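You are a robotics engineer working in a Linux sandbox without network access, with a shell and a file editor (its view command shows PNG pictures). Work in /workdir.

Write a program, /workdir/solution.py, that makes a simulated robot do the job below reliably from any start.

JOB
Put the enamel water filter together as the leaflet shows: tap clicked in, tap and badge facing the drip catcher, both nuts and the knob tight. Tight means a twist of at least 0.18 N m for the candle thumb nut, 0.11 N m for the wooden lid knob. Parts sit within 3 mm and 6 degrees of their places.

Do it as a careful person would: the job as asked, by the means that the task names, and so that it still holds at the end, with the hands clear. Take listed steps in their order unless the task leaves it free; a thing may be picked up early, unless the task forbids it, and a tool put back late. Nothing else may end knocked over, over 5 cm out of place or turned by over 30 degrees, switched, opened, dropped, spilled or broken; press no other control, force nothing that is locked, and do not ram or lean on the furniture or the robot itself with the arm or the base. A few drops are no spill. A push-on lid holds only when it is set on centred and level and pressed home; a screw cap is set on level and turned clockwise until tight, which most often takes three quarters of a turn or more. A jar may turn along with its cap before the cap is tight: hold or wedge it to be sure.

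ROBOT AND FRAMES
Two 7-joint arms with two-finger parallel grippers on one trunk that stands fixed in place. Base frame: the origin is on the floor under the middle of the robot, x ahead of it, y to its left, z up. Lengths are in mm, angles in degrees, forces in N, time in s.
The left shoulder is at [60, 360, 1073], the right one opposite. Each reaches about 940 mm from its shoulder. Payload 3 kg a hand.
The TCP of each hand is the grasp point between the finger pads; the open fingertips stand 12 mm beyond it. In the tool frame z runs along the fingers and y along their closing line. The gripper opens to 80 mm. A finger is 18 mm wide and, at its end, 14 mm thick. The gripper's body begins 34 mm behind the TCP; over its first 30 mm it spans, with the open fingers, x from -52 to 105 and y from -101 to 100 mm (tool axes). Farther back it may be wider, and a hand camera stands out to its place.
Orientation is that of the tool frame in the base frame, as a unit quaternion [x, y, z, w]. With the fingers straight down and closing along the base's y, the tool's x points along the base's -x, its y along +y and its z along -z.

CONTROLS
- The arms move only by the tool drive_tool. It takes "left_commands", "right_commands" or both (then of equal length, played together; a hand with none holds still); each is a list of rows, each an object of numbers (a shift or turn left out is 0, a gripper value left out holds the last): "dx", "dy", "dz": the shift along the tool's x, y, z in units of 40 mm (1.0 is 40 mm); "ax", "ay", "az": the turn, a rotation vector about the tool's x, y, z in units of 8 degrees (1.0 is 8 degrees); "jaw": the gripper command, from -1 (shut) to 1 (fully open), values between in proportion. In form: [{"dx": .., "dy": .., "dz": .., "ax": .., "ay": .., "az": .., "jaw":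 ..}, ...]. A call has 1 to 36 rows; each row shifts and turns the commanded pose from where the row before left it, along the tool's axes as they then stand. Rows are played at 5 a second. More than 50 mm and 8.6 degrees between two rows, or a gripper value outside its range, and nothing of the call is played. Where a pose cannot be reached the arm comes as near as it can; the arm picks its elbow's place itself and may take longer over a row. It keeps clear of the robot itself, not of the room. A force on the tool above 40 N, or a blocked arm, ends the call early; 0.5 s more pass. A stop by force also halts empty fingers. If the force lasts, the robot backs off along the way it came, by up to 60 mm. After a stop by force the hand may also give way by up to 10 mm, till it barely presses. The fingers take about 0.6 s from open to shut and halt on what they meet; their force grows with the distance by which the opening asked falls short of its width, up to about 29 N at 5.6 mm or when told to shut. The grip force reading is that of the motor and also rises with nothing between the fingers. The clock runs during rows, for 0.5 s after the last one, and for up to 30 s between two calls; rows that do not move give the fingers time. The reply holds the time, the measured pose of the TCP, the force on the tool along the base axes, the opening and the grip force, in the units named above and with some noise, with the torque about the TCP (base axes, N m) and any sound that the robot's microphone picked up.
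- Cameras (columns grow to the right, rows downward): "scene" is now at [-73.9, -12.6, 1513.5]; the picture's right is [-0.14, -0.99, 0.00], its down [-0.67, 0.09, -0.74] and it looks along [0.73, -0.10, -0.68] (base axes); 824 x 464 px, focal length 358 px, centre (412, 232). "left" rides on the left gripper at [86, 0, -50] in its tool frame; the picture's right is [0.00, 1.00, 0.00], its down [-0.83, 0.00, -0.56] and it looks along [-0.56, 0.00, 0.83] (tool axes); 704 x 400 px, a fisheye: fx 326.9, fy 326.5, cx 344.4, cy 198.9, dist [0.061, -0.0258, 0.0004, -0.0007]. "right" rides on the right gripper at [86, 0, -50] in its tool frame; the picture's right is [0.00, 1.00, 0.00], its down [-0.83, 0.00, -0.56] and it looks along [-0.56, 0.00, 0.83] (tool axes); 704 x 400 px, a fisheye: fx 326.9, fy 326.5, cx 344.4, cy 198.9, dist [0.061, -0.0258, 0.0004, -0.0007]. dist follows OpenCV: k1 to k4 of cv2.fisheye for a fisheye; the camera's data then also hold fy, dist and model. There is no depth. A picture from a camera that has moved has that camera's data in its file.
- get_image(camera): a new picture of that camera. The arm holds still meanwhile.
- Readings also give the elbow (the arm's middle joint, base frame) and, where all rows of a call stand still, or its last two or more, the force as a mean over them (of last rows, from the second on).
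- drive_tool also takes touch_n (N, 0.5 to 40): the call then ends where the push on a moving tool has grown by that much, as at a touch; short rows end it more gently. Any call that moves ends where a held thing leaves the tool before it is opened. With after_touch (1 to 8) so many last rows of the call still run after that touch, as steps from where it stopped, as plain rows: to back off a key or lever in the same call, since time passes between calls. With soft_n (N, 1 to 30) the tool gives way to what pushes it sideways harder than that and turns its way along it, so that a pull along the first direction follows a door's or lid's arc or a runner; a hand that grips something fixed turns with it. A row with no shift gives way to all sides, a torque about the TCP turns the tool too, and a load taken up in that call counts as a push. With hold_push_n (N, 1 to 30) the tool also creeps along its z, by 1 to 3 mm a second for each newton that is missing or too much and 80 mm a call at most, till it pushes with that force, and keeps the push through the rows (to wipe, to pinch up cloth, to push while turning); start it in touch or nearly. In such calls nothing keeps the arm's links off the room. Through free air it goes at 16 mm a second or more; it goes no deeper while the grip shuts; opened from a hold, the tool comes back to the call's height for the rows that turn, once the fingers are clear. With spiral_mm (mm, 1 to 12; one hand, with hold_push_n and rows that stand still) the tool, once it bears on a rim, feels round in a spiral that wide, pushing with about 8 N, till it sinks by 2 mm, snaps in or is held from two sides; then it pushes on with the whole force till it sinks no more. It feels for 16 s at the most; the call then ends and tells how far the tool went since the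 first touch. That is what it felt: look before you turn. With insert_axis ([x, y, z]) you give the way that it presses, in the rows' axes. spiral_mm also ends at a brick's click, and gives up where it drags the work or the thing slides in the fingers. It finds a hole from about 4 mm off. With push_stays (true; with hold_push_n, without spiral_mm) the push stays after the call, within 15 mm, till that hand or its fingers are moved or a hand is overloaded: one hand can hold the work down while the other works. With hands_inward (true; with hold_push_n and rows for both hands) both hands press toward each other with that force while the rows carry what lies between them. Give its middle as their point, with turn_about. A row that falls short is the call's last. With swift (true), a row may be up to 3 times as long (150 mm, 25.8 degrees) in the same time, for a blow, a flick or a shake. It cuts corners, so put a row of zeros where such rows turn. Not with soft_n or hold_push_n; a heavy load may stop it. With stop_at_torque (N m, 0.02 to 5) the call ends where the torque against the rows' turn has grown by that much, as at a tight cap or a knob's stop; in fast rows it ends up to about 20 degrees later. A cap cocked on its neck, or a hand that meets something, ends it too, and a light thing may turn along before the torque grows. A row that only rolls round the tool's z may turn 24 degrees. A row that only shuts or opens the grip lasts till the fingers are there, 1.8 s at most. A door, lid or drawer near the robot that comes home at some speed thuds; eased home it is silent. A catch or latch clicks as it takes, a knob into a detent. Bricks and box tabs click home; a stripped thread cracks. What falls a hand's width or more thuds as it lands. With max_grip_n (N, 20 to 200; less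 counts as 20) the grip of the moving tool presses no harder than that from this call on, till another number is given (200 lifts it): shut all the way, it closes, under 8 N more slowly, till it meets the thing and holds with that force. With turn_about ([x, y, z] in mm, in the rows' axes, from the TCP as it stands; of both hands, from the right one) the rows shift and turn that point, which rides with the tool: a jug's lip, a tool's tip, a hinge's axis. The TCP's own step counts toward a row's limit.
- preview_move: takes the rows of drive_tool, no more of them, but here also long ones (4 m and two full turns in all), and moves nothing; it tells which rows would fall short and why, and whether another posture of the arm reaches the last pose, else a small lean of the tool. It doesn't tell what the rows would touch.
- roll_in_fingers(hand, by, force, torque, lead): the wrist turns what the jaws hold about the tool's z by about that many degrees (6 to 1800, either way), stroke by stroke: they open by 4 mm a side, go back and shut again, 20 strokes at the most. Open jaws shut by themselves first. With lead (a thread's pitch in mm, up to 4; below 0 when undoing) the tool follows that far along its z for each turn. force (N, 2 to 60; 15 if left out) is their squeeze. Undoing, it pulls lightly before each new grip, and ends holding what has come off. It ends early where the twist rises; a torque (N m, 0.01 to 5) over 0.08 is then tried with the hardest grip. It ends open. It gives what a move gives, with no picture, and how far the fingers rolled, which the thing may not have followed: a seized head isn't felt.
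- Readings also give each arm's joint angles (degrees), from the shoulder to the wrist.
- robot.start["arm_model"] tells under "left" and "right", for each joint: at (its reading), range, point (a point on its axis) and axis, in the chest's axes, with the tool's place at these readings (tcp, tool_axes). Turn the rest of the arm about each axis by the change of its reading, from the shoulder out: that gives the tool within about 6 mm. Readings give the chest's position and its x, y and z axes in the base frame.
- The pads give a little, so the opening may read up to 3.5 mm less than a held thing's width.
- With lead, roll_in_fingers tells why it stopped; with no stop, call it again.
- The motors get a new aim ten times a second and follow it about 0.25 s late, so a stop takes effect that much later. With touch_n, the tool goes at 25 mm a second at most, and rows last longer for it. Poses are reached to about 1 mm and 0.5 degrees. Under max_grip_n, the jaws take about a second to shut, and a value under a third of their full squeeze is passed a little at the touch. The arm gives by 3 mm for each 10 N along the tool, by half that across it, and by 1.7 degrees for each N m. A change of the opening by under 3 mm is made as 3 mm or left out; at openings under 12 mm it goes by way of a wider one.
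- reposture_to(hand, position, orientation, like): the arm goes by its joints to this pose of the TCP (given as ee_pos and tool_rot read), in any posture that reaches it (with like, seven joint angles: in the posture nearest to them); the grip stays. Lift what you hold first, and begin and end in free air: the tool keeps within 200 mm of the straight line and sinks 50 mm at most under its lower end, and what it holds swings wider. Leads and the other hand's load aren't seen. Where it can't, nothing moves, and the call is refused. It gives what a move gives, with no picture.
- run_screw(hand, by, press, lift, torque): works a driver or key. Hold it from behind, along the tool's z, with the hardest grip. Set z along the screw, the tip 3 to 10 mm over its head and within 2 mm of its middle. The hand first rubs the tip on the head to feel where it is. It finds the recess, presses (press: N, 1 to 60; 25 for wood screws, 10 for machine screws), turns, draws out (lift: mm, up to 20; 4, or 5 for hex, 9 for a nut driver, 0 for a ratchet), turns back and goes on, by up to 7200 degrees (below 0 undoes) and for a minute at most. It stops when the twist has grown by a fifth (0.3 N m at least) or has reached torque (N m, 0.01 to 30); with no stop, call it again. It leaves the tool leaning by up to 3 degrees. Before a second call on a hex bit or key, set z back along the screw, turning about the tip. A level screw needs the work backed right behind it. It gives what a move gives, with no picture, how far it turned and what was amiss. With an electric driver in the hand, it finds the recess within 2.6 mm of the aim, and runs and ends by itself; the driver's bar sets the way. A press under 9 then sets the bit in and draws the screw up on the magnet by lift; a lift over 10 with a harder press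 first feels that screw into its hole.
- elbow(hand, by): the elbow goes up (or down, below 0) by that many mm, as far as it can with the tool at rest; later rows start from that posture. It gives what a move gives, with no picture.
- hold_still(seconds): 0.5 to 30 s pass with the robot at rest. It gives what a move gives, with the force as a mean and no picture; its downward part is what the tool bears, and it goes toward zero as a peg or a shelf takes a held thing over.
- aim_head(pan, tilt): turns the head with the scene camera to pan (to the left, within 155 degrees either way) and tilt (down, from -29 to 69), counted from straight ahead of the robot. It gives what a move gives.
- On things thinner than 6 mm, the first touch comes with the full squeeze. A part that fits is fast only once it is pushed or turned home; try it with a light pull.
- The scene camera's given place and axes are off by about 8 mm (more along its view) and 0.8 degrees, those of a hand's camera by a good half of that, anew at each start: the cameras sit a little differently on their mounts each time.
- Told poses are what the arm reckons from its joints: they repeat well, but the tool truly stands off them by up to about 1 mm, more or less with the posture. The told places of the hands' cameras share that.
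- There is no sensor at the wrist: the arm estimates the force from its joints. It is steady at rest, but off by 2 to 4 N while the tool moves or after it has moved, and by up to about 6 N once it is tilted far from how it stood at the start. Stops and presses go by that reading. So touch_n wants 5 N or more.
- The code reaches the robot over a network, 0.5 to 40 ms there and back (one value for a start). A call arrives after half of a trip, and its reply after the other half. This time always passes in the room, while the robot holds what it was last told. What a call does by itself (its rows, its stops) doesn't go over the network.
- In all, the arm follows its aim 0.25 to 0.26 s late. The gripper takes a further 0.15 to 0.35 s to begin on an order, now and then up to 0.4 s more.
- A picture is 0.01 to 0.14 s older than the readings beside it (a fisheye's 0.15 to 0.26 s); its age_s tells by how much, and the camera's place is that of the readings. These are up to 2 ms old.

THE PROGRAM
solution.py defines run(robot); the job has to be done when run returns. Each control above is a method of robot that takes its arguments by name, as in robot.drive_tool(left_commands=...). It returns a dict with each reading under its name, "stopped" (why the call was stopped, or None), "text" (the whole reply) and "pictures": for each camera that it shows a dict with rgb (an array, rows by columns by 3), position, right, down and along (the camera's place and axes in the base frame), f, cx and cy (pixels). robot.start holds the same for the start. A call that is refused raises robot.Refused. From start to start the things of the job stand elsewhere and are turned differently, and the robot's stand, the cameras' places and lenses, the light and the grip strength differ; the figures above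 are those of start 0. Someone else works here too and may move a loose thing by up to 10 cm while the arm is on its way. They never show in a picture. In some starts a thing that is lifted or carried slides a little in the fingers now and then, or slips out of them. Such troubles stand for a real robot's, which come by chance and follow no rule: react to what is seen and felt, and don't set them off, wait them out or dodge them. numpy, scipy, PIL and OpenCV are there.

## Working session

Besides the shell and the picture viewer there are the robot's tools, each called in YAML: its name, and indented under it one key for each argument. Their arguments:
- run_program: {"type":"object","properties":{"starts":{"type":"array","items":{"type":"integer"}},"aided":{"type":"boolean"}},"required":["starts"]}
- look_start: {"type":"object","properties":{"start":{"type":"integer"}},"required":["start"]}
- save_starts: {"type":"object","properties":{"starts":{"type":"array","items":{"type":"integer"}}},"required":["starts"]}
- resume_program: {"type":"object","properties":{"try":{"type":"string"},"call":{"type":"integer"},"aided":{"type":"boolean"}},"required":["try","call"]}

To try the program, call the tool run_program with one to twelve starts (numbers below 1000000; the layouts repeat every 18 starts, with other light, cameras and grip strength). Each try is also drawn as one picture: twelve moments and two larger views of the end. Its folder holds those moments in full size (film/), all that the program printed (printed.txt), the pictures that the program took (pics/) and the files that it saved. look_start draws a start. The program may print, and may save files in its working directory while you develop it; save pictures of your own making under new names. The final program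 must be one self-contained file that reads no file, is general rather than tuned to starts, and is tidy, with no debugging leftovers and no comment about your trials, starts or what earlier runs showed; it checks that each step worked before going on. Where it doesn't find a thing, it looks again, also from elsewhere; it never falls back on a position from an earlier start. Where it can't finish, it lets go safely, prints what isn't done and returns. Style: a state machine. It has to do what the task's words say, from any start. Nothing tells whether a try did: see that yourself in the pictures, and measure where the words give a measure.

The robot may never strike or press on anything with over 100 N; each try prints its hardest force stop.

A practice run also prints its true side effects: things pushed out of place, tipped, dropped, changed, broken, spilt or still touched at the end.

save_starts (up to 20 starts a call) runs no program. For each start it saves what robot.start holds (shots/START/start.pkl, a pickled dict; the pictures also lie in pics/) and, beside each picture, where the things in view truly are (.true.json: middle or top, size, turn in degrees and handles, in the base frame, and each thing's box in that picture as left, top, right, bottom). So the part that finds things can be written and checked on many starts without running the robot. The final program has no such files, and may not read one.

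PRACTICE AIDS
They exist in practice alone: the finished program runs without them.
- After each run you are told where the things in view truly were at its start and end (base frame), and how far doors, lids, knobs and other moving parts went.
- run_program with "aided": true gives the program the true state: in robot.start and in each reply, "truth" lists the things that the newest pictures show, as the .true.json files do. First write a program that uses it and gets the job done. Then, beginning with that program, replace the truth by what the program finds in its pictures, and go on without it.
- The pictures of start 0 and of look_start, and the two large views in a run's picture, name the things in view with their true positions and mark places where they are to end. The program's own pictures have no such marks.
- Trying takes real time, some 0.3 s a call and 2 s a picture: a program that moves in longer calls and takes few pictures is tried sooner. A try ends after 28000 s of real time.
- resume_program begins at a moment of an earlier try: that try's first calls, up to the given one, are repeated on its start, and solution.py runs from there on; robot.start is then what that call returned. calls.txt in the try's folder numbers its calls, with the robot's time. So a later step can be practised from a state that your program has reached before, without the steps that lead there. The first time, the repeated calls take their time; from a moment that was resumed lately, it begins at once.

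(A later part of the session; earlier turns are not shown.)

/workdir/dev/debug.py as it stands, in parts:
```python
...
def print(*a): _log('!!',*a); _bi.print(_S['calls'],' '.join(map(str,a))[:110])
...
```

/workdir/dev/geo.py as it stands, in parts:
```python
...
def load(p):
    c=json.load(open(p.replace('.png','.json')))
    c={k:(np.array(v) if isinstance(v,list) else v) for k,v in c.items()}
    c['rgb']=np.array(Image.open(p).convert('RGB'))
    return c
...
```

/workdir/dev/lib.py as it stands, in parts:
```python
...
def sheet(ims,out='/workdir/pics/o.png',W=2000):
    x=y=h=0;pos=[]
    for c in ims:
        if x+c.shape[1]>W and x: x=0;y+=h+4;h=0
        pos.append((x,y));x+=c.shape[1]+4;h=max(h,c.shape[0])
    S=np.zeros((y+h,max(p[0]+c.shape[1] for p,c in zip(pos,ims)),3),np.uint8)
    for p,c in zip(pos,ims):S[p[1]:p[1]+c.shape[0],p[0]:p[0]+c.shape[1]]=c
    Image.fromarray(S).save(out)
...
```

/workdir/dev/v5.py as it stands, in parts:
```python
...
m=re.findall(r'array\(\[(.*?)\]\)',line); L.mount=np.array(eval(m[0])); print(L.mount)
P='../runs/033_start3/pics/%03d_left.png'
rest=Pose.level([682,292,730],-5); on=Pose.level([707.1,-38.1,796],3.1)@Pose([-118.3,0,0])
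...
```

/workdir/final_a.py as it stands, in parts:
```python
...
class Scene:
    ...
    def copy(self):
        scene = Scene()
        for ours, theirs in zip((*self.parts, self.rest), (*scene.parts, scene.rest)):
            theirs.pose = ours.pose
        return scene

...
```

View /workdir/pics/o.png

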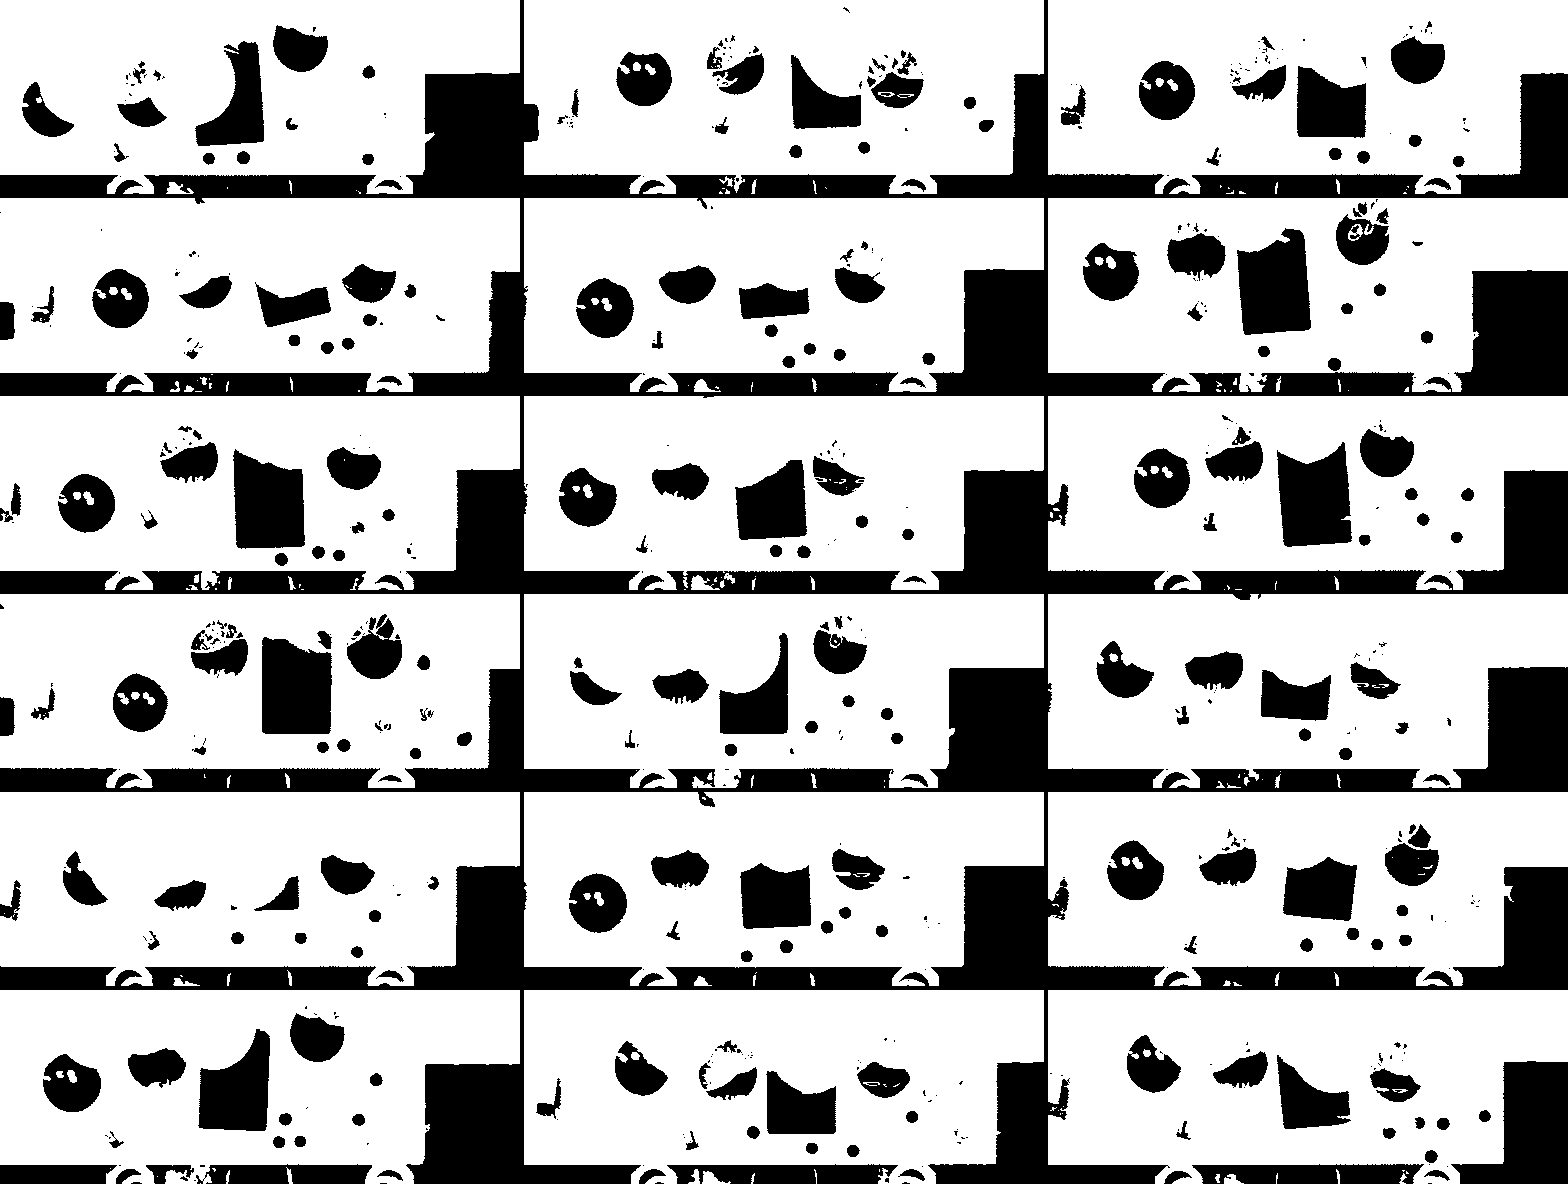

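```bash
cd /workdir/dev; python3 - <<'EOF'
from lib import *
d='/workdir/runs/061_start1013/'
ims=[np.array(Image.open(d+n).convert('RGB')) for n in ('film/01_26s.png','film/04_146s.png')]
ims+=[np.array(Image.open(d+'pics/'+n).convert('RGB'))[::-1,::-1].copy() for n in ('080_right.png','090_right.png')]
sheet(ims,W=1700)
EOF
cd ..; for r in 056_start105 057_start102; do grep -B6 -A12 "candle is no longer" runs/$r/log.txt | cut -c1-170; done
```

```text
 597  960     search filter candle True [ 725.8 -350.1  730. ] err [ 0.8 -0.1  0. ]
 597  960     see filter candle 75/76 [ 725.4 -350.3  730.5]  err [ 0.4 -0.3  0.5]
 597  960   plan filter candle 4.6 right [ 725. -350.  798.] yaw 0 lean 0 -> [711. -28. 998.] yaw 99 lean 0
 601  964     see filter candle 79/81 [ 725.4 -350.3  730.3]  err [ 0.4 -0.3  0.3]
 605  971     see filter candle 79/81 [ 725.  -350.3  730.5]  err [ 0.  -0.3  0.5]
 611  978     STOP stopped in row 4 (right hand): the held thing left the tool; the commanded pose is now the measured one
 611  978 !! place_candles: the filter candle is no longer in the fingers
 611  978 == recover
 613  981 == take_stock
 636 1008   stock missing []
 644 1017     see stand 226/254 [663.2   4.2 730.7]  err [1.2 0.2 0.7] yaw -0.1
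 644 1017     see top chamber 105/121 [705.2  10.6 906.7]  err [0.2 0.6 0.7] yaw 1.6
 644 1017     turn tank True 9.3 46/54 err [1.2 1.1 0. ] yaw 0.3
 644 1017     turn top chamber True 7.4 40/40 err [0.2 0.6 0. ] yaw 0.4
 644 1017 == place_stand
 644 1017 == place_catcher
 644 1017 == place_tank
 644 1017 == fit_tap
 644 1017 == place_chamber
 454  750     see filter candle 67/81 [710.   52.1 930.6] tilt 0.4 err [ 0.1 -0.7  0.6]
 454  750    confirm filter candle True
 454  750   plan filter candle 4.5 right [ 594. -345.  798.] yaw 60 lean 0 -> [705. -25. 998.] yaw 88 lean 0
 460  760     see filter candle 81/81 [ 594.3 -344.6  730.1]  err [-0.7  0.4  0.1]
 464  767     see filter candle 64/76 [ 594.4 -344.7  729.9]  err [-0.6  0.3 -0.1]
 471  776     STOP stopped in row 4 (right hand): the held thing left the tool; the commanded pose is now the measured one
 471  776 !! place_candles: the filter candle is no longer in the fingers
 471  776 == recover
 471  776 == take_stock
 494  803   stock missing ['filter candle']
 520  837   stock missing ['filter candle']
 542  864   stock missing ['filter candle']
 546  869     search filter candle False [ 594.6 -343.4  730. ] err [-44.4  48.6  15. ] tilt 90
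 549  872     search filter candle False [ 594.6 -343.4  730. ] err [-44.4  48.6  15. ] tilt 90
 549  872     see stand 225/254 [662.5  15.  729.9]  err [-0.5 -1.  -0.1] yaw -0.4
 549  872     see top chamber 107/115 [705.9  13.3 906.2]  err [-0.1 -0.7  0.2] yaw 0.4
 549  872     turn tank True -3.6 28/54 err [-0.7  0.3  0. ] yaw 0.4
 549  872     turn top chamber True -3.4 40/40 err [-0.1 -0.7 -0. ] yaw -0.4
 549  872 == place_stand
```

View /workdir/pics/o.png

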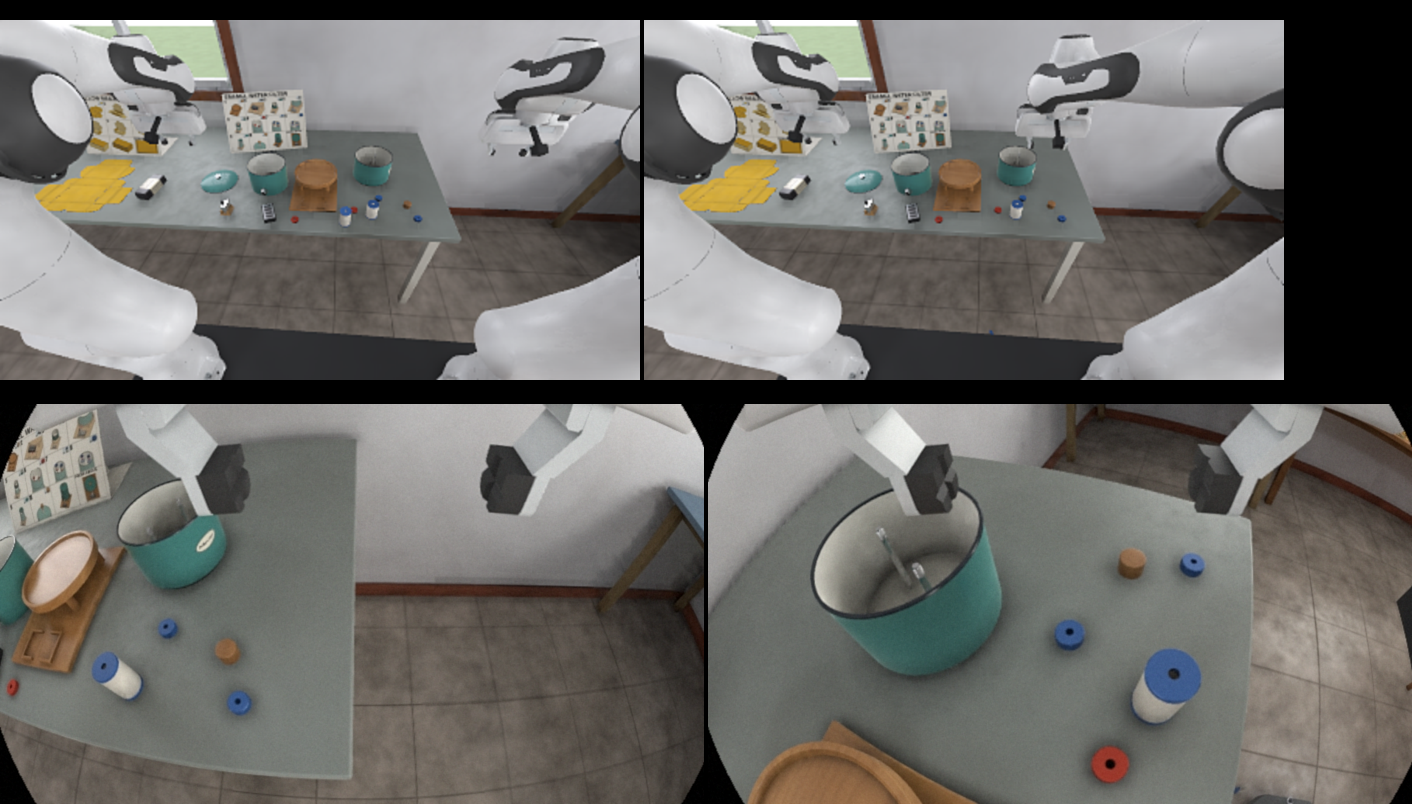

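```bash
cd /workdir; python3 - <<'EOF'
import json,glob,os
import numpy as np
P=sorted(glob.glob('runs/061_start1014/pics/*.json'),key=lambda p:int(os.path.basename(p).split('_')[0]))
calls=[l.split() for l in open('runs/061_start1014/calls.txt')]
g=[c for c in calls if c[3]=='get_image']
for p,c in list(zip(P[3:],g))[:62]:
    j=json.load(open(p)); print(os.path.basename(p)[:-5],c[0],c[1],np.round(j['position']).astype(int).tolist(),end=' | ')
EOF
```

```text
006_left 5 6.6 [492, 498, 1140] | 009_left 8 10.1 [670, 560, 1030] | 014_left 12 16.6 [668, 37, 1028] | 018_left 15 20.1 [514, 199, 1141] | 024_right 20 25.5 [495, -500, 1138] | 027_right 23 29.0 [672, -560, 1027] | 032_right 27 35.5 [671, -40, 1027] | 036_right 30 39.1 [515, -199, 1138] | 042_right 35 74.6 [477, -66, 855] | 048_right 39 81.6 [476, -66, 795] | 059_right 48 97.7 [778, -558, 830] | 066_right 54 109.2 [777, -559, 854] | 074_left 60 120.0 [539, -36, 868] | 079_left 64 126.8 [540, -36, 808] | 091_left 74 143.9 [462, -41, 898] | 095_left 78 149.7 [596, 265, 892] | 100_left 82 156.4 [598, 265, 832] | 110_left 91 169.0 [545, -8, 881] | 116_left 96 173.1 [545, -8, 866] | 127_left 106 190.2 [489, -41, 924] | 133_left 111 197.4 [793, 307, 940] | 137_left 115 204.1 [794, 307, 881] | 146_left 123 212.6 [795, 307, 916] | 152_left 128 220.3 [644, 66, 967] | 158_left 134 225.2 [643, 66, 965] | 167_left 142 240.3 [526, 42, 1055] | 171_left 146 244.3 [517, -91, 1056] | 177_left 151 251.5 [595, 275, 852] | 190_right 162 273.6 [733, -165, 964] | 201_left 172 288.2 [434, 2, 902] | 219_left 189 309.8 [435, 2, 903] | 236_left 205 330.7 [434, 3, 901] | 254_left 222 352.9 [435, 2, 902] | 295_left 260 404.1 [511, -41, 1057] | 301_right 266 413.4 [732, -278, 938] | 306_right 270 420.1 [731, -279, 879] | 314_right 278 428.2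 [731, -279, 913] | 319_right 283 437.0 [653, -146, 1076] | 322_right 286 439.1 [654, -145, 1077] | 331_right 294 452.7 [536, -124, 1163] | 334_right 297 455.8 [523, 9, 1164] | 339_right 302 465.8 [582, -262, 852] | 344_right 306 472.7 [584, -261, 792] | 354_right 316 486.8 [711, -85, 1098] | 360_right 322 491.8 [711, -85, 1081] | 369_right 330 508.2 [607, -40, 1133] | 375_right 336 517.5 [609, -252, 878] | 379_right 340 524.4 [610, -252, 820] | 392_right 352 545.2 [730, -138, 1128] | 398_right 358 550.2 [731, -139, 1111] | 410_right 369 568.5 [606, -41, 1134] | 415_right 374 575.7 [571, -283, 905] | 419_right 378 582.7 [571, -280, 847] | 431_right 389 599.6 [713, -86, 1154] | 435_right 393 602.7 [713, -84, 1138] | 449_right 406 637.1 [606, -41, 1134] | 455_right 412 646.4 [502, -468, 906] | 459_right 416 653.1 [503, -468, 846] | 469_right 425 669.2 [713, -164, 1155] | 475_right 431 674.2 [715, -165, 1137] | 480_right 436 678.0 [715, -164, 1138] | 493_right 448 711.3 [606, -41, 1134] | 
```

View /workdir/runs/061_start1014/film.png

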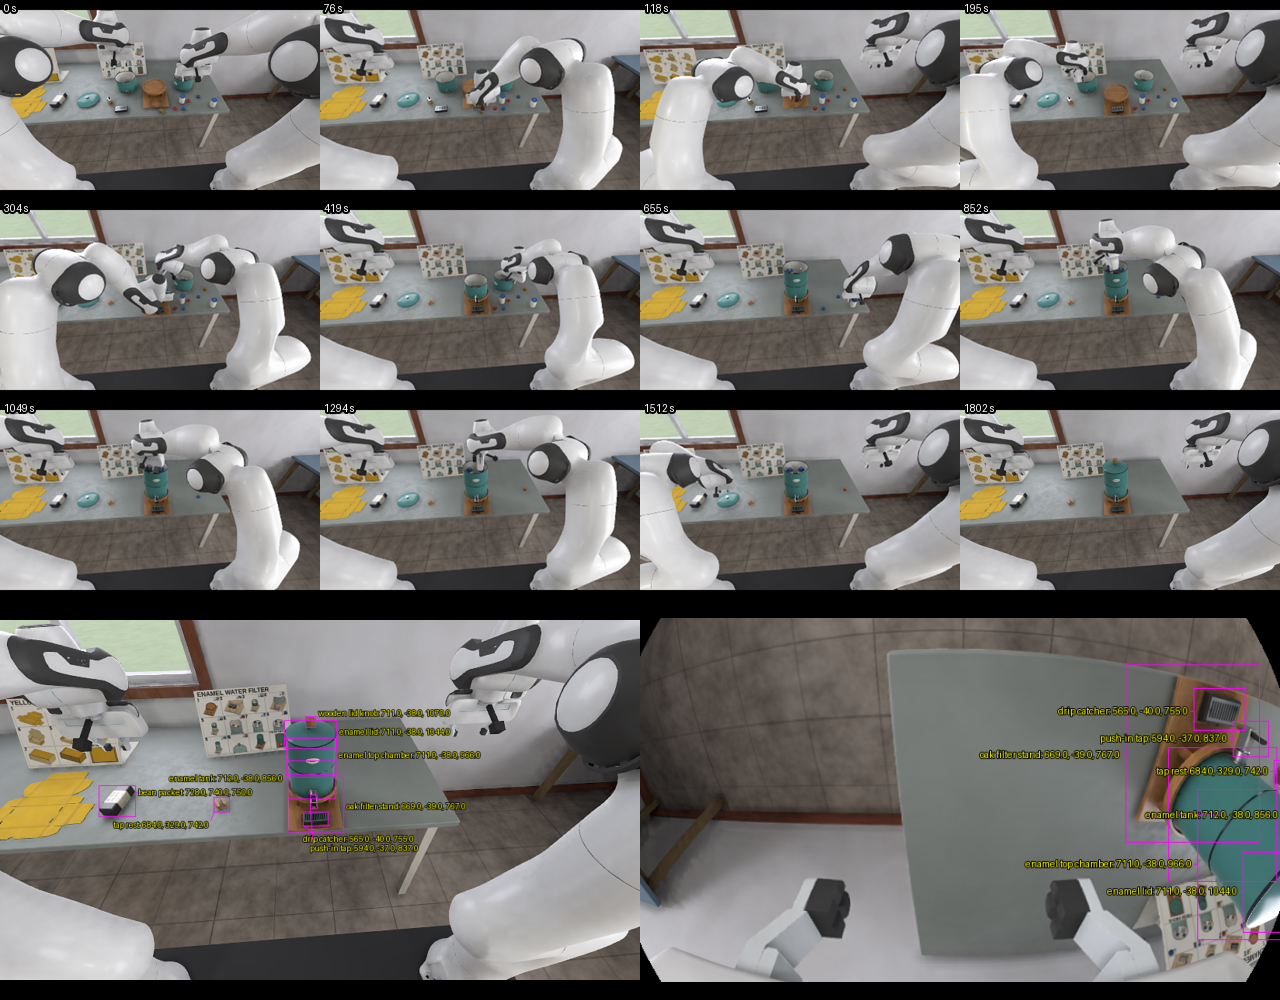

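```bash
cd /workdir/dev; python3 - <<'EOF'
from lib import *
d='/workdir/runs/061_start1014/'
ims=[cv2.resize(np.array(Image.open(d+'pics/'+n+'_left.png').convert('RGB'))[::-1,::-1][0:260,180:560],None,fx=2,fy=2,interpolation=cv2.INTER_CUBIC) for n in ('177','201','254','295')]
d='/workdir/runs/061_start1012/'
P=sorted(glob.glob(d+'pics/*_left.json'))
for p in P:
    j=json.load(open(p))
    if j['position'][0]<450 and abs(j['position'][2]-902)<15:
        ims.append(cv2.resize(np.array(Image.open(p.replace('.json','.png')).convert('RGB'))[::-1,::-1][0:260,180:560],None,fx=2,fy=2,interpolation=cv2.INTER_CUBIC)); print(p)
sheet(ims,W=1600)
EOF
cd ..; sed -n 168,262p runs/061_start1014/calls.txt | awk '{printf "%s %s %s | ", $1,$2,substr($4,1,4)}'; grep -h "pushed" runs/05[4-7]*/log.txt | awk '{print $4}' | sort | uniq -c; grep -c "pushed" runs/05[4-7]*/log.txt | grep -v ":[01]$"
```

```text
/workdir/runs/061_start1012/pics/212_left.json
168 283.0 driv | 169 284.7 driv | 170 287.2 driv | 171 288.2 hold | 172 288.2 get_ | 173 290.5 driv | 174 291.6 driv | 175 292.5 driv | 176 293.4 driv | 177 294.3 driv | 178 295.4 hold | 179 298.1 driv | 180 299.2 driv | 181 300.3 driv | 182 301.4 driv | 183 302.6 driv | 184 303.7 driv | 185 304.8 driv | 186 305.9 driv | 187 308.8 driv | 188 309.8 hold | 189 309.8 get_ | 190 312.1 driv | 191 313.2 driv | 192 314.1 driv | 193 315.0 driv | 194 315.9 driv | 195 316.9 hold | 196 320.1 driv | 197 321.2 driv | 198 322.3 driv | 199 323.4 driv | 200 324.5 driv | 201 325.6 driv | 202 326.8 driv | 203 329.7 driv | 204 330.7 hold | 205 330.7 get_ | 206 332.9 driv | 207 334.1 driv | 208 335.0 driv | 209 336.0 hold | 210 339.0 driv | 211 340.1 driv | 212 341.2 driv | 213 342.3 driv | 214 343.4 driv | 215 344.5 driv | 216 345.6 driv | 217 346.7 driv |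 218 347.9 driv | 219 349.0 driv | 220 351.9 driv | 221 352.9 hold | 222 352.9 get_ | 223 355.1 driv | 224 356.3 driv | 225 357.2 driv | 226 358.1 driv | 227 359.0 driv | 228 360.0 hold | 229 365.8 driv | 230 366.9 driv | 231 368.1 driv | 232 369.2 driv | 233 370.3 driv | 234 371.4 driv | 235 372.5 driv | 236 373.6 driv | 237 374.7 driv | 238 375.9 driv | 239 377.0 driv | 240 378.1 driv | 241 379.2 driv | 242 380.3 driv | 243 381.4 driv | 244 382.5 driv | 245 383.6 driv | 246 384.8 driv | 247 385.9 driv | 248 387.0 driv | 249 388.1 driv | 250 389.2 driv | 251 390.3 driv | 252 392.0 driv | 253 394.3 driv | 254 395.9 driv | 255 397.8 driv | 256 400.7 driv | 257 402.0 driv | 258 403.1 repo | 259 404.1 hold | 260 404.1 get_ | 261 405.6 driv | 262 408.9 driv |       3 False
     28 True
runs/056_start111/log.txt:2
runs/056_start115/log.txt:2
runs/057_start131/log.txt:2
```

View /workdir/pics/o.png

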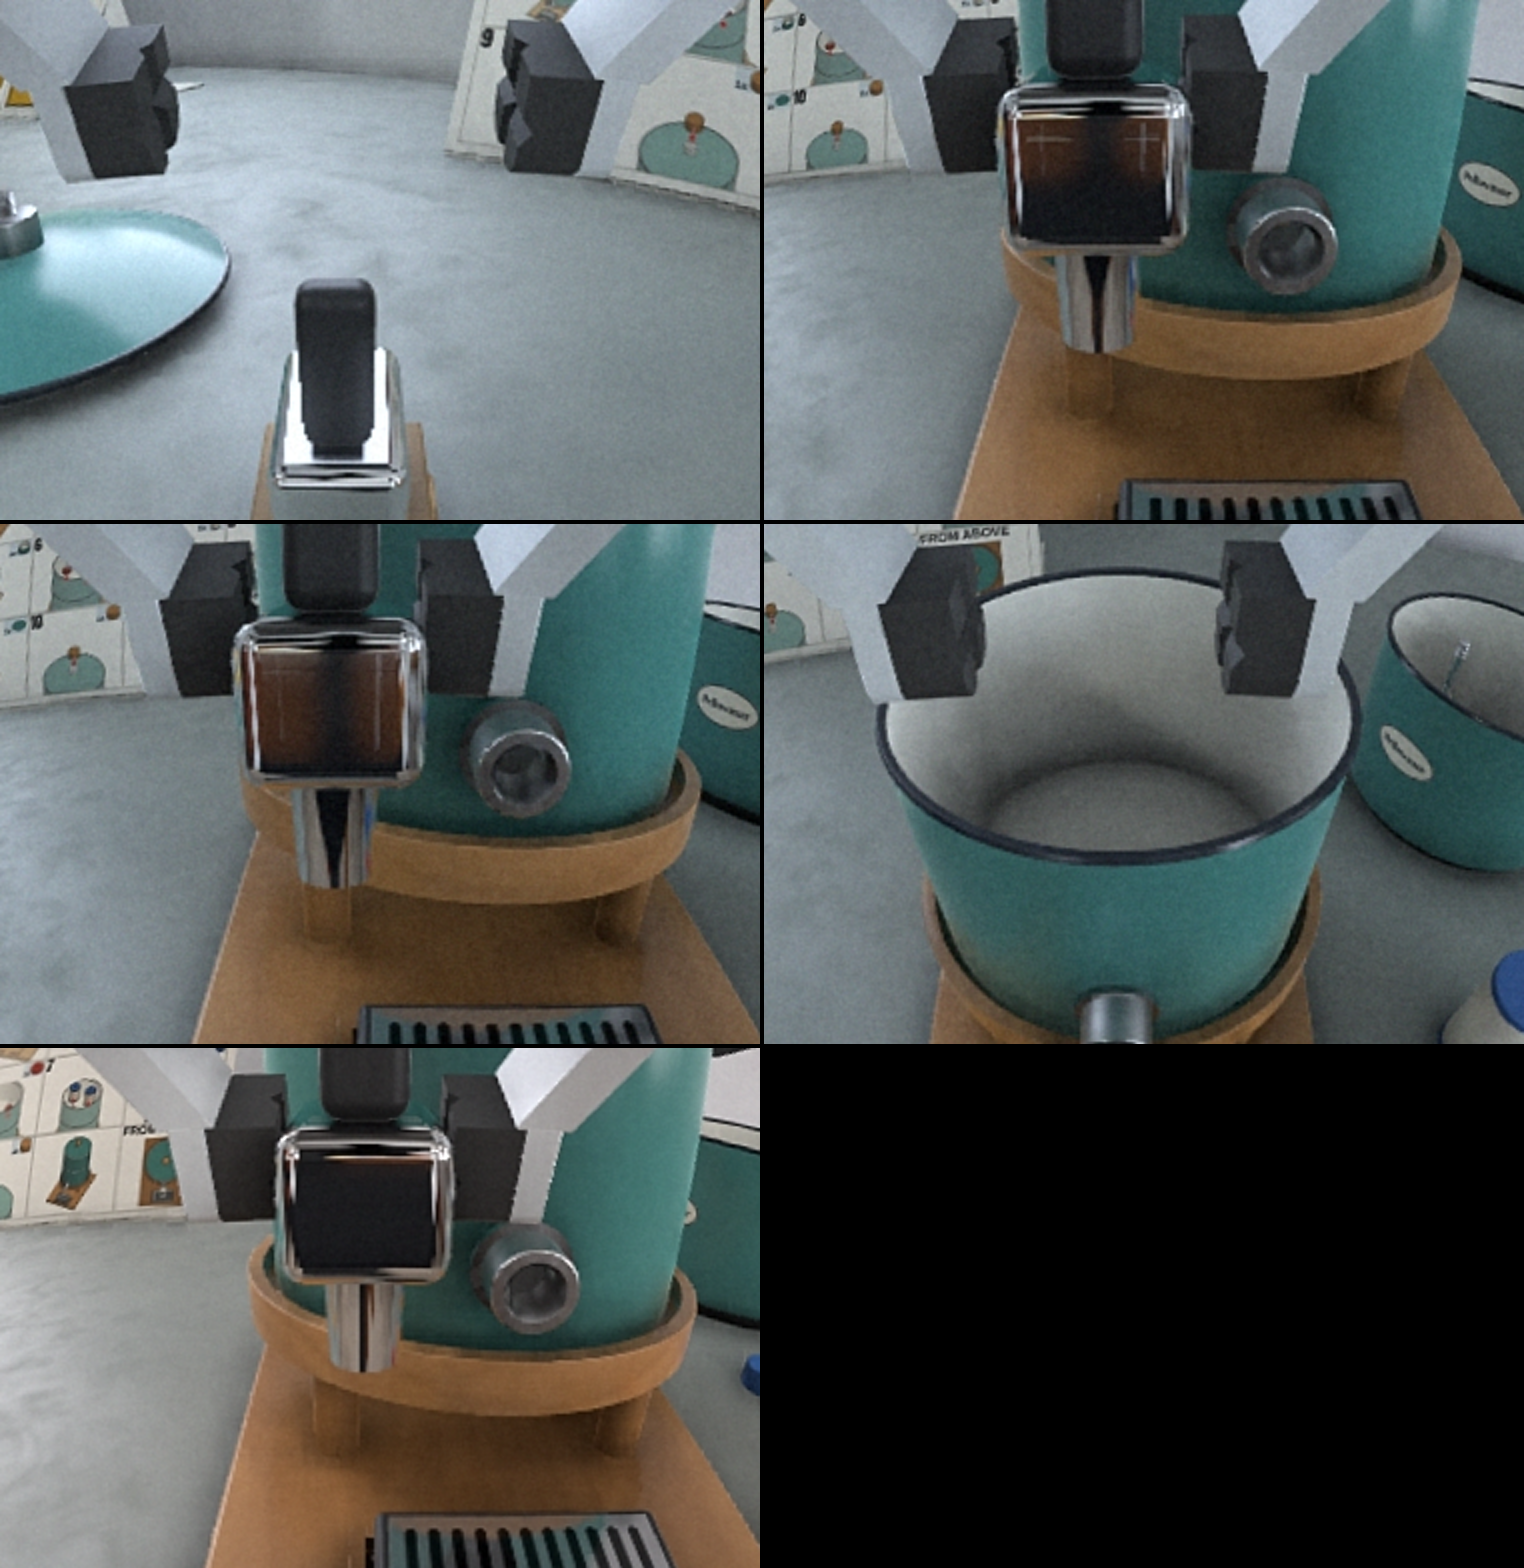

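```bash
cd /workdir; for f in runs/05[1-7]*/log.txt; do grep -H "  aim \|pushed" $f | sed 's/runs.//; s/.log.txt//' | cut -c1-175; done | grep -v "pushed True" | awk '{$1=$1};1' | sed 's/aim \[[^]]*\]//' 
```

```text
051_start57: 164 261  socket [-0. 1. 0.5] err [-1.5 0.6 0. ] yaw -0.1 err [-1.6 0.5 0.6] yaw 0.5
051_start63: 200 336  socket [ 0. 2.1 -0.1] err [ 0.3 -0.8 0. ] yaw 0.6 err [-0.4 -0.5 -0.1] yaw 0.3
051_start73: 252 410  socket [ 0. 1.8 -0.1] err [-0.5 -1.2 0. ] yaw -0.0 err [-0.8 -0.1 0. ] yaw 0.0
051_start74: 263 437  socket [0. 3.5 0.6] err [-1.1 -0.9 0. ] yaw 1.0 err [-1. -0.4 -0.5] yaw 0.1
051_start76: 179 296  socket [-0.1 2.9 0.5] err [ 0.1 -1.6 0. ] yaw 0.6 err [-0.8 0.5 0.6] yaw -0.3
051_start77: 215 377  socket [-0. 1.1 -0.1] err [-0.1 -0.9 0. ] yaw 0.3 err [-0.6 -0.4 0.2] yaw -0.9
051_start82: 267 431  socket [ 0. 0.1 -0.1] err [-0.9 0.3 0. ] yaw 0.4 err [-1.2 -0. -0.3] yaw -0.3
051_start87: 284 462  socket [0. 2.8 0.2] err [-0.4 -0.6 0. ] yaw 0.9 err [0.7 1. 0. ] yaw 0.9
054_start101: 189 332  socket [0.1 0.6 0.9] err [-0.4 0.5 0. ] yaw 0.8 err [-1.2 0.4 0.3] yaw 0.6
054_start106: 190 334  socket [-0.2 2.4 0.2] err [-0.7 -0.8 0. ] yaw 0.4 err [-0.3 0.3 0.2] yaw 1.1
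054_start73: 202 334  socket [-0. 2. -0.2] err [ 0.7 -0.9 0. ] yaw 0.2 err [-0.7 1.1 0.2] yaw 1.0
054_start74: 249 394  socket [-0.1 2.6 -0.1] err [ 0.1 -0.6 0. ] yaw 1.1 err [-0.9 -0.4 0.2] yaw -0.8
054_start76: 184 291  socket [-0.1 4.3 -0. ] err [-0.1 -1.8 0. ] yaw 0.8 err [-1.1 0.4 0.6] yaw 0.0
054_start92: 232 388  socket [0. 0.5 0.2] err [-1.3 -0.1 0. ] yaw 0.6 err [-1.7 -0.6 2.2] yaw 0.3
054_start96: 179 292  socket [-0. 0.9 -0.3] err [-0.5 -0.9 0. ] yaw 0.4 err [-0.1 -0.2 0.1] yaw 0.2
054_start98: 206 340  socket [0.1 1.4 0.5] err [-0.3 -0.9 0. ] yaw 0.4 err [ 0.6 -0.2 -0.2] yaw 0.6
056_start102: 212 365  socket [-0. 0.3 1.7] err [-0.4 -0.1 0. ] yaw 0.6 err [ 1.1 -0.8 0.8] yaw -0.6
056_start105: 368 611  socket [-0. 1.6 0.2] err [-0.1 -0.7 0. ] yaw 0.5 err [ 0.7 -0.7 -0.2] yaw -0.7
056_start107: 229 386  socket [-0.1 4.5 -0.1] err [ 0.5 -2. 0. ] yaw 1.9 err [-0.9 -0. -0.1] yaw 0.5
056_start111: 158 262  socket [0. 0.9 0.2] err [-0. -0.2 0. ] yaw 1.0 err [-1. -0.5 0.3] yaw 0.0
056_start111: 171 279 pushed False [559.8 -20.5 840.6] [-4.2 -0.1 2.1]
056_start111: 174 283  socket [-0. 0.3 0.3] err [-0. -0.2 0. ] yaw 0.0 err [-1.4 -0.1 3.2] yaw 0.0
056_start115: 168 286  socket [ 0.1 1.3 -0.1] err [ 0.5 -0.4 0. ] yaw 0.3 err [0.4 0.4 3.1] yaw 0.2
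056_start115: 185 306 pushed False [562.5 16.6 840.5] [-2.4 1.6 2. ]
056_start115: 188 310  socket [-0.1 2.2 0.6] err [-1.5 -0.4 0. ] yaw 1.3 err [0.6 0.3 3. ] yaw 0.2
056_start118: 200 337  socket [-0. 0.6 -0.3] err [ 0.2 -0.4 0. ] yaw 0.4 err [-1. -0.7 -0.3] yaw -0.9
056_start74: 227 380  socket [-0. 2.8 0.4] err [-0.7 -0.6 0. ] yaw 0.9 err [-1.5 -0.4 0.2] yaw 0.4
056_start96: 163 280  socket [ 0. 2.5 -0.2] err [-0.6 -0.8 0. ] yaw 1.0 err [ 0.1 0.3 -0. ] yaw 0.1
057_start102: 214 364  socket [0.1 3.1 1.1] err [-0.7 -1.3 0. ] yaw 1.7 err [ 1.4 -0.1 -0.5] yaw -0.5
057_start126: 180 300  socket [0.1 0.6 0.2] err [-0.9 0.3 0. ] yaw 1.1 err [-0.4 -0.4 -0.2] yaw -0.2
057_start127: 192 321  socket [-0. 2.7 -0.1] err [-0. -0. 0.] yaw 1.2 err [-1. 0. 0.] yaw -0.7
057_start128: 228 393  socket [-0.1 0.7 0.1] err [-0. -0.1 0. ] yaw 0.8 err [-0.4 -0.3 -0.2] yaw -0.2
057_start129: 148 252  socket [-0. 2.5 -0.3] err [-0.2 -0.9 0. ] yaw 0.8 err [-0.9 0.5 -0. ] yaw 0.9
057_start130: 182 297  socket [-0.1 2.1 0.1] err [-0.1 -0.4 0. ] yaw 1.1 err [-1.6 0.1 -0.1] yaw -0.3
057_start131: 282 475  socket [-0. 1.6 0.1] err [-0.6 0.2 0. ] yaw 0.4 err [-0.7 0.3 2.8] yaw -0.4
057_start131: 296 492 pushed False [563.1 -13.6 841.4] [ 0.3 1.5 -0.2]
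057_start131: 299 496  socket [-0. 2.5 0.5] err [-1.6 0.2 0. ] yaw 1.4 err [-0.9 -0.1 3. ] yaw 0.4
057_start132: 180 294  socket [-0.1 0.4 -0.3] err [-0.4 0.5 0. ] yaw 0.5 err [ 1. -0.3 0.3] yaw 0.6
057_start133: 170 288  socket [-0. 2.3 -0.1] err [ 0.8 -1.8 0. ] yaw 1.3 err [-0.2 -0.6 0.1] yaw 0.4
057_start134: 211 345  socket [-0.1 1.4 -0.4] err [-0.8 -0.5 0. ] yaw 1.1 err [-1. 0.6 -0.1] yaw 0.2
057_start135: 205 342  socket [-0. 2.5 -0.4] err [ 0.1 -1. 0. ] yaw 1.3 err [-0.7 0.3 -0.1] yaw 0.2
057_start136: 187 333  socket [0. 3. 0.7] err [-1.4 -0.8 0. ] yaw 0.9 err [-1.5 0.1 0. ] yaw -0.2
```

```bash
cd /workdir; cat src/b_view.py
```

```text
# ---------------------------------------------------------------- pictures

CAMERA_ON_TOOL = np.array([86.0, 0.0, -50.0])
CELL = 3.0
GRID = np.stack(np.meshgrid(np.arange(470, 1050, CELL), np.arange(-780, 780, CELL), TABLE, indexing="ij"), -1)[:, :, 0]
DARK, LIGHT, RED, BLUE, TEAL, WOOD, OFF_WOOD, PALE, ANY = range(9)
CHANNELS = np.array([[-.33, -.33, -.33], [.33, .33, .33], [1, -.5, -.5], [-.7, -.3, 1],
                     [-1, .6, .4], [1, 0, -1], [-1, 0, 1], [1, 0, 0], [0, 0, 0]], np.float32)
HUES = {RED: (2, 15, 0.45), WOOD: (25, 14, 0.3), BLUE: (225, 22, 0.35), TEAL: (178, 22, 0.18)}


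class Lens:
    """What has been learnt about one hand camera: its mount and its colour cast."""

    def __init__(self):
        self.mount = np.zeros(6)
        self.gains = np.ones(3, np.float32)


class View:
    """One picture of a hand camera, with the tool's pose and opening at that moment."""

    def __init__(self, picture, lens, tool, opening):
        self.rgb = np.asarray(picture["rgb"], np.float32)
        self.lens, self.tool, self.opening = lens, tool, opening
        u, _, vt = np.linalg.svd(np.array([picture[k] for k in ("right", "down", "along")], float))
        self.seat = Pose(CAMERA_ON_TOOL, tool.R.T @ (u @ vt).T)
        self.focal = np.array([picture["f"], picture.get("fy", picture["f"])], float)
        self.centre = np.array([picture["cx"], picture["cy"]], float)
        self.dist = np.array(picture["dist"], float)
        self.size = np.array(self.rgb.shape[1::-1])

    def masks(self):
        """How much each pixel looks like each colour, from 0 to 1; the fingers look like none."""
        hsv = cv2.cvtColor(cv2.GaussianBlur(self.rgb * self.lens.gains, (0, 0), 0.8), cv2.COLOR_RGB2HSV)
        hue, saturation, value = cv2.split(hsv)
        masks = {colour: np.clip((width - np.abs(wrap(hue - middle))) / 4, 0, 1) * (value > 25)
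                 * np.clip((saturation - least) / 0.1, 0, 1)
                 for colour, (middle, width, least) in HUES.items()}
        around = cv2.morphologyEx(value, cv2.MORPH_CLOSE, np.ones((25, 25), np.uint8))
        dark = np.clip((0.82 - value / (around + 1)) / 0.25, 0, 1) * (saturation < 0.45)
        masks[DARK] = cv2.morphologyEx(dark, cv2.MORPH_CLOSE, np.ones((7, 7), np.uint8))
        masks[PALE] = (cv2.blur(saturation, (5, 5)) < 0.085) & (value > 40)
        coarse = np.stack(np.meshgrid(*[np.arange(1.5, side, 4) for side in self.size]), -1)
        seen = cv2.resize(self.sees(self.pose.p + 500 * self.rays(coarse)).astype(np.uint8), self.size)
        return {colour: (mask * seen).astype(np.float32) for colour, mask in masks.items()}

    def overhead(self, colour, height):
        """A colour's mask as seen from straight above, on a level plane over the table."""
        return self.sample(self.masks[colour], self.project(GRID + Z * height))

    def share(self, colour, points):
        """The share of the points that look like a colour."""
        return self.sample(self.masks[colour], self.project(points)).mean()

    def balance(self):
        """Sets the lens's gains so that the table comes out grey."""
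        patch = np.stack(np.meshgrid(np.arange(560, 950, 8), np.arange(-400, 600, 8), TABLE), -1)[:, :, 0]
        colours = self.sample(self.rgb, self.project(patch))[self.sees(patch)]
        table = np.median(colours[np.ptp(colours, axis=1) < 0.25 * colours.max(1)], 0)
        self.lens.gains = (table.mean() / table).astype(np.float32)

    @property
    def pose(self):
        return self.tool @ self.seat @ Pose(self.lens.mount[:3], turn(self.lens.mount[3:]))

    def _stretch(self, angle):
        k, a = self.dist, angle * angle
        return 1 + a * (k[0] + a * (k[1] + a * (k[2] + a * k[3])))

    def project(self, points):
        q = self.pose.inverse()(points)
        r = np.maximum(np.hypot(q[..., 0], q[..., 1]), 1e-9)
        angle = np.minimum(np.arctan2(r, q[..., 2]), 1.5)
        return self.centre + self.focal * q[..., :2] * (angle * self._stretch(angle) / r)[..., None]

    def rays(self, pixels):
        xy = (np.asarray(pixels, float) - self.centre) / self.focal
        r = angle = np.linalg.norm(xy, axis=-1)
        for _ in range(8):
            angle = r / self._stretch(angle)
        local = np.concatenate([unit(xy) * np.sin(angle)[..., None], np.cos(angle)[..., None]], -1)
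        return local @ self.pose.R.T

    def on_plane(self, pixels, z):
        rays, eye = self.rays(pixels), self.pose.p
        return eye + rays * ((z - eye[2]) / np.minimum(rays[..., 2], -1e-3))[..., None]

    def sample(self, image, pixels):
        grid = np.asarray(pixels, np.float32)
        rows = grid.reshape(-1, grid.shape[-2], 2)
        out = cv2.remap(image, rows, None, cv2.INTER_LINEAR, borderMode=cv2.BORDER_REPLICATE)
        return out.reshape(grid.shape[:-1] + image.shape[2:])

    def sees(self, points, screens=()):
        """Which points are in the picture, behind no finger and no cup (foot, radius, height)."""
        points = np.asarray(points, float)
        pixels, eye = self.project(points), self.pose.p
        seen = np.all((pixels > 3) & (pixels < self.size - 4), -1)
        seen &= np.linalg.norm((pixels - self.centre) / self.focal, axis=-1) < 1.08
        to_tool = self.tool.inverse()
        start, span = to_tool(eye), (points - eye) @ self.tool.R
        span = np.where(np.abs(span) < 1e-9, 1e-9, span)
        half = self.opening / 2
        for side in (1, -1):
            for low, high in (([-10.5, half - 1.5, -9], [10.5, half + 17, 13.5]),
                              ([-13, half + 3, -36], [13, half + 30, -5]), ([-20, 0, -90], [20, 103, -33])):
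                ends = (np.array([low, high]) * [1, side, 1] - start) / span[..., None, :]
                enter, leave = ends.min(-2).max(-1), ends.max(-2).min(-1)
                seen &= ~((enter < leave) & (enter < 1) & (leave > 0))
        span = points - eye
        rise = np.where(np.abs(span[..., 2]) < 1e-9, 1e-9, span[..., 2])
        for foot, radius, height in screens:
            off = eye - foot
            a, b = dot(span[..., :2], span[..., :2]) + 1e-9, span[..., :2] @ off[:2]
            root = b * b - a * (off[:2] @ off[:2] - radius ** 2)
            near, far = ((-b + s * np.sqrt(np.maximum(root, 0))) / a for s in (-1, 1))
            floor = -off[2] / rise
            hidden = (near < floor) & (floor < far) & (0 < floor) & (floor < 0.99)
            for share in (near, far):
                hidden |= (np.abs(off[2] + share * rise - height / 2) < height / 2) & (0 < share) & (share < 0.99)
            seen &= ~(hidden & (root > 0))
        return seen


# ---------------------------------------------------------------- edge models

class Shape:
    """The edges of a part in its own frame.

    An outline lies between two faces and counts where just one of them shows. A mark
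    lies on one face. The named colour channel is higher inside the edge than outside.
    cups (foot, radius, height) are the part's upright round walls, which hide what is behind them.
    """

    def __init__(self, *cups):
        self.rows, self.cups = np.zeros((0, 15)), cups

    def screens(self, pose):
        return [(pose(foot), radius, height) for foot, radius, height in self.cups]

    def _add(self, points, tangents, first, second, fillet, channel, outline):
        vectors = np.broadcast_arrays(points, unit(tangents), first, second)
        numbers = np.tile([fillet, channel, outline], (len(points), 1))
        self.rows = np.vstack([self.rows, np.hstack(vectors + (numbers,))])
        return self

    @staticmethod
    def _circle(radius, z, count):
        out = heading(np.arange(count) * 360.0 / count)
        return out * radius + Z * z, np.cross(Z, out), out

    def rim(self, radius, z, up, channel, fillet=0.0, count=48):
        """Outline of a cylinder's upper (up=1) or lower (up=-1) end."""
        points, tangents, out = self._circle(radius - fillet, z - up * fillet, count)
        return self._add(points, tangents, up * Z, out, fillet, channel, True)

    def ring(self, radius, z, outward, channel, fillet=0.0, count=48):
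        """A circle seen from above; its outside is outward (1) or inward (-1)."""
        points, tangents, out = self._circle(radius, z, count)
        return self._add(points, tangents, Z, outward * out, fillet, channel, False)

    @staticmethod
    def _line(a, b, step):
        a, b = np.array(a, float), np.array(b, float)
        count = max(2, round(np.linalg.norm(b - a) / step))
        return a + np.outer((np.arange(count) + 0.5) / count, b - a), b - a

    def rod(self, a, b, radius, channel, step=3.0):
        """Both flanks of a round bar."""
        points, tangent = self._line(a, b, step)
        for side in (1, -1):
            self._add(points, side * tangent, 0 * Z, 0 * Z, radius, channel, False)
        return self

    def mark(self, a, b, face, outward, channel, step=3.0):
        return self._add(*self._line(a, b, step), face, outward, 0.0, channel, False)

    def loop(self, points, faces, channel):
        """A closed mark through points that run anticlockwise as seen from the faces' side."""
        tangents = np.roll(points, -1, 0) - np.roll(points, 1, 0)
        return self._add(points, tangents, faces, unit(np.cross(tangents, faces)), 0.0, channel, False)

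    def box(self, low, high, channel, fillet=0.0, step=4.0, skip=()):
        """Outline of a box, without the edges of the faces in skip, given as (axis, side)."""
        ends = np.array([np.add(low, fillet), np.subtract(high, fillet)])
        for along, sides in itertools.product(range(3), itertools.product((0, 1), repeat=2)):
            faces = list(zip([k for k in range(3) if k != along], sides))
            if any(face in skip for face in faces):
                continue
            a, b = ends.copy()
            for axis, side in faces:
                a[axis] = b[axis] = ends[side, axis]
            normals = [np.eye(3)[axis] * (2 * side - 1) for axis, side in faces]
            self._add(*self._line(a, b, step), *normals, fillet, channel, True)
        return self

    def join(self, other, pose=Pose([0, 0, 0])):
        rows = other.rows.copy()
        rows[:, :12] = (rows[:, :12].reshape(-1, 3) @ pose.R.T).reshape(-1, 12)
        rows[:, :3] += pose.p
        self.rows = np.vstack([self.rows, rows])
        return self

    def contour(self, eye):
        """Points, outward normals and channels of the edges as seen from eye (own frame)."""
        points, tangents, first, second = (self.rows[:, k:k + 3] for k in (0, 3, 6, 9))
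        fillet, channel, outline = self.rows[:, 12], self.rows[:, 13], self.rows[:, 14] > 0
        sight = unit(eye - points)
        a, b = dot(first, sight), dot(second, sight)
        shown = np.where(outline, a * b < 0, (a > 0.12) | ~first.any(1))
        normals = unit(np.cross(tangents, sight))
        hint = np.where(outline[:, None], first + second, second)
        normals *= np.where(dot(normals, hint) < 0, -1, 1)[:, None]
        across = np.cross(tangents, normals)
        lean = fillet / np.maximum(np.abs(dot(across, eye - points)), fillet + 1e-6)
        across *= np.sign(dot(across, sight))[:, None]
        touch = normals * np.sqrt(1 - lean ** 2)[:, None] + across * lean[:, None]
        points = points + touch * fillet[:, None]
        return points[shown], normals[shown], channel[shown].astype(int)


class Match:
    """The edges of a shape found in one view, each within reach pixels of its model point.

    Where the shape is nearer than the fingers, pixels count as they would at the fingers.
    """

    def __init__(self, shape, pose, view, reach, screens=()):
        points, normals, channel = shape.contour(pose.inverse()(view.pose.p))
        if pose is not view.tool:
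            seen = view.sees(pose(points), [*screens, *shape.screens(pose)])
            points, normals, channel = points[seen], normals[seen], channel[seen]
        self.view, self.expected = view, len(points)
        self.points, self.pixels, self.normals = np.zeros((0, 3)), np.zeros((0, 2)), np.zeros((0, 2))
        if not self.expected:
            return
        pixels = view.project(pose(points))
        along = np.cross(normals @ pose.R.T, unit(pose(points) - view.pose.p))
        tangent = unit(view.project(pose(points) + 0.1 * along) - pixels)
        outward = tangent[:, ::-1] * [1, -1]
        outward *= np.sign(dot(outward, view.project(pose(points + 0.1 * normals)) - pixels))[:, None]
        outward *= np.maximum(100 / np.linalg.norm(pose(points) - view.pose.p, axis=1), 1)[:, None]
        steps = np.arange(-reach - 2.0, reach + 2.1, 0.5)
        line = pixels[:, None] + steps[None, :, None] * outward[:, None]
        strips = [view.sample(view.rgb, line + s * tangent[:, None]) for s in (-1, 0, 1)]
        colours = np.mean(strips, 0) * view.lens.gains
        fall = -2 * ndimage.gaussian_filter1d(colours, 1.4, axis=1, order=1, mode="nearest")
        strength = np.where((channel == ANY)[:, None], np.linalg.norm(fall, axis=2) / 1.7,
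                            dot(fall, CHANNELS[channel][:, None]))
        score = strength * np.exp(-0.5 * (steps / (reach + 1.0)) ** 2)
        peaks = (strength >= np.roll(strength, 1, 1)) & (strength >= np.roll(strength, -1, 1))
        score[~peaks | (np.abs(steps) > reach)] = 0
        best, each = np.clip(score.argmax(1), 1, len(steps) - 2), np.arange(len(points))
        before, peak, after = (strength[each, best + k] for k in (-1, 0, 1))
        offset = steps[best] + 0.25 * (before - after) / np.minimum(before - 2 * peak + after, -1e-6)
        found = (score.max(1) > 0) & (peak > 1.5 + 0.012 * colours.mean((1, 2)))
        self.points, self.normals = points[found], (outward / dot(outward, outward)[:, None])[found]
        self.pixels = (pixels + offset[:, None] * outward)[found]

    def errors(self, pose):
        return dot(self.view.project(pose(self.points)) - self.pixels, self.normals)

    def slopes(self, pose, about):
        """How the errors change as the shape is nudged: shifted, and turned about a point."""
        points = pose(self.points)
        pixels = self.view.project(points[:, None] + 0.01 * np.vstack([np.zeros(3), np.eye(3)]))
        shift = dot(pixels[:, 1:] - pixels[:, :1], self.normals[:, None]) / 0.01
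        return np.hstack([shift, np.radians(np.cross(points - about, shift))])


class Fit:
    """A fitted pose; support is the share of the expected edge points that lie on an edge."""

    def __init__(self, pose, matches):
        self.pose = pose
        self.expected = sum(m.expected for m in matches)
        self.hits = sum(int(np.sum(np.abs(m.errors(pose)) < 1.2)) for m in matches)
        self.support = self.hits / max(self.expected, 1)
        self.merit = self.hits - 0.5 * self.expected

    @property
    def good(self):
        return self.support > 0.6 and self.hits >= 12


def robust_step(slopes, errors, scale, values, spread):
    """One Gauss-Newton step that makes little of errors beyond scale."""
    weighted = slopes / (1 + (errors / scale) ** 2)[:, None]
    prior = 1 / np.asarray(spread, float) ** 2
    return -np.linalg.solve(weighted.T @ slopes + np.diag(prior), weighted.T @ errors + prior * values)


SLIDE = (50, 50, 0, 0, 0, 0)
SLIDE_TURN = (50, 50, 0, 0, 0, 50)


def fit(shape, pose, views, spread=SLIDE, reaches=(10, 5, 2.5, 2), screens=(), frame=None):
    """Moves pose until the shape's edges lie on those of the views.

    spread tells how far each shift (mm) and turn (degrees) in frame is likely to go; 0 holds it.
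    """
    frame = frame or Pose(pose.p)
    free, step, matches = np.flatnonzero(spread), np.zeros(6), []
    for reach in reaches:
        matches = [Match(shape, pose.nudged(step, frame), view, reach, screens) for view in views]
        if sum(len(m.points) for m in matches) < 6:
            break
        for scale in (reach, reach / 2, reach / 4):
            moved = pose.nudged(step, frame)
            slopes = np.vstack([m.slopes(moved, frame(step[:3])) for m in matches])
            slopes = (slopes.reshape(-1, 3) @ frame.R).reshape(-1, 6)[:, free]
            errors = np.concatenate([m.errors(moved) for m in matches])
            step[free] += robust_step(slopes, errors, scale, step[free], np.array(spread)[free])
    return Fit(pose.nudged(step, frame), matches)
```

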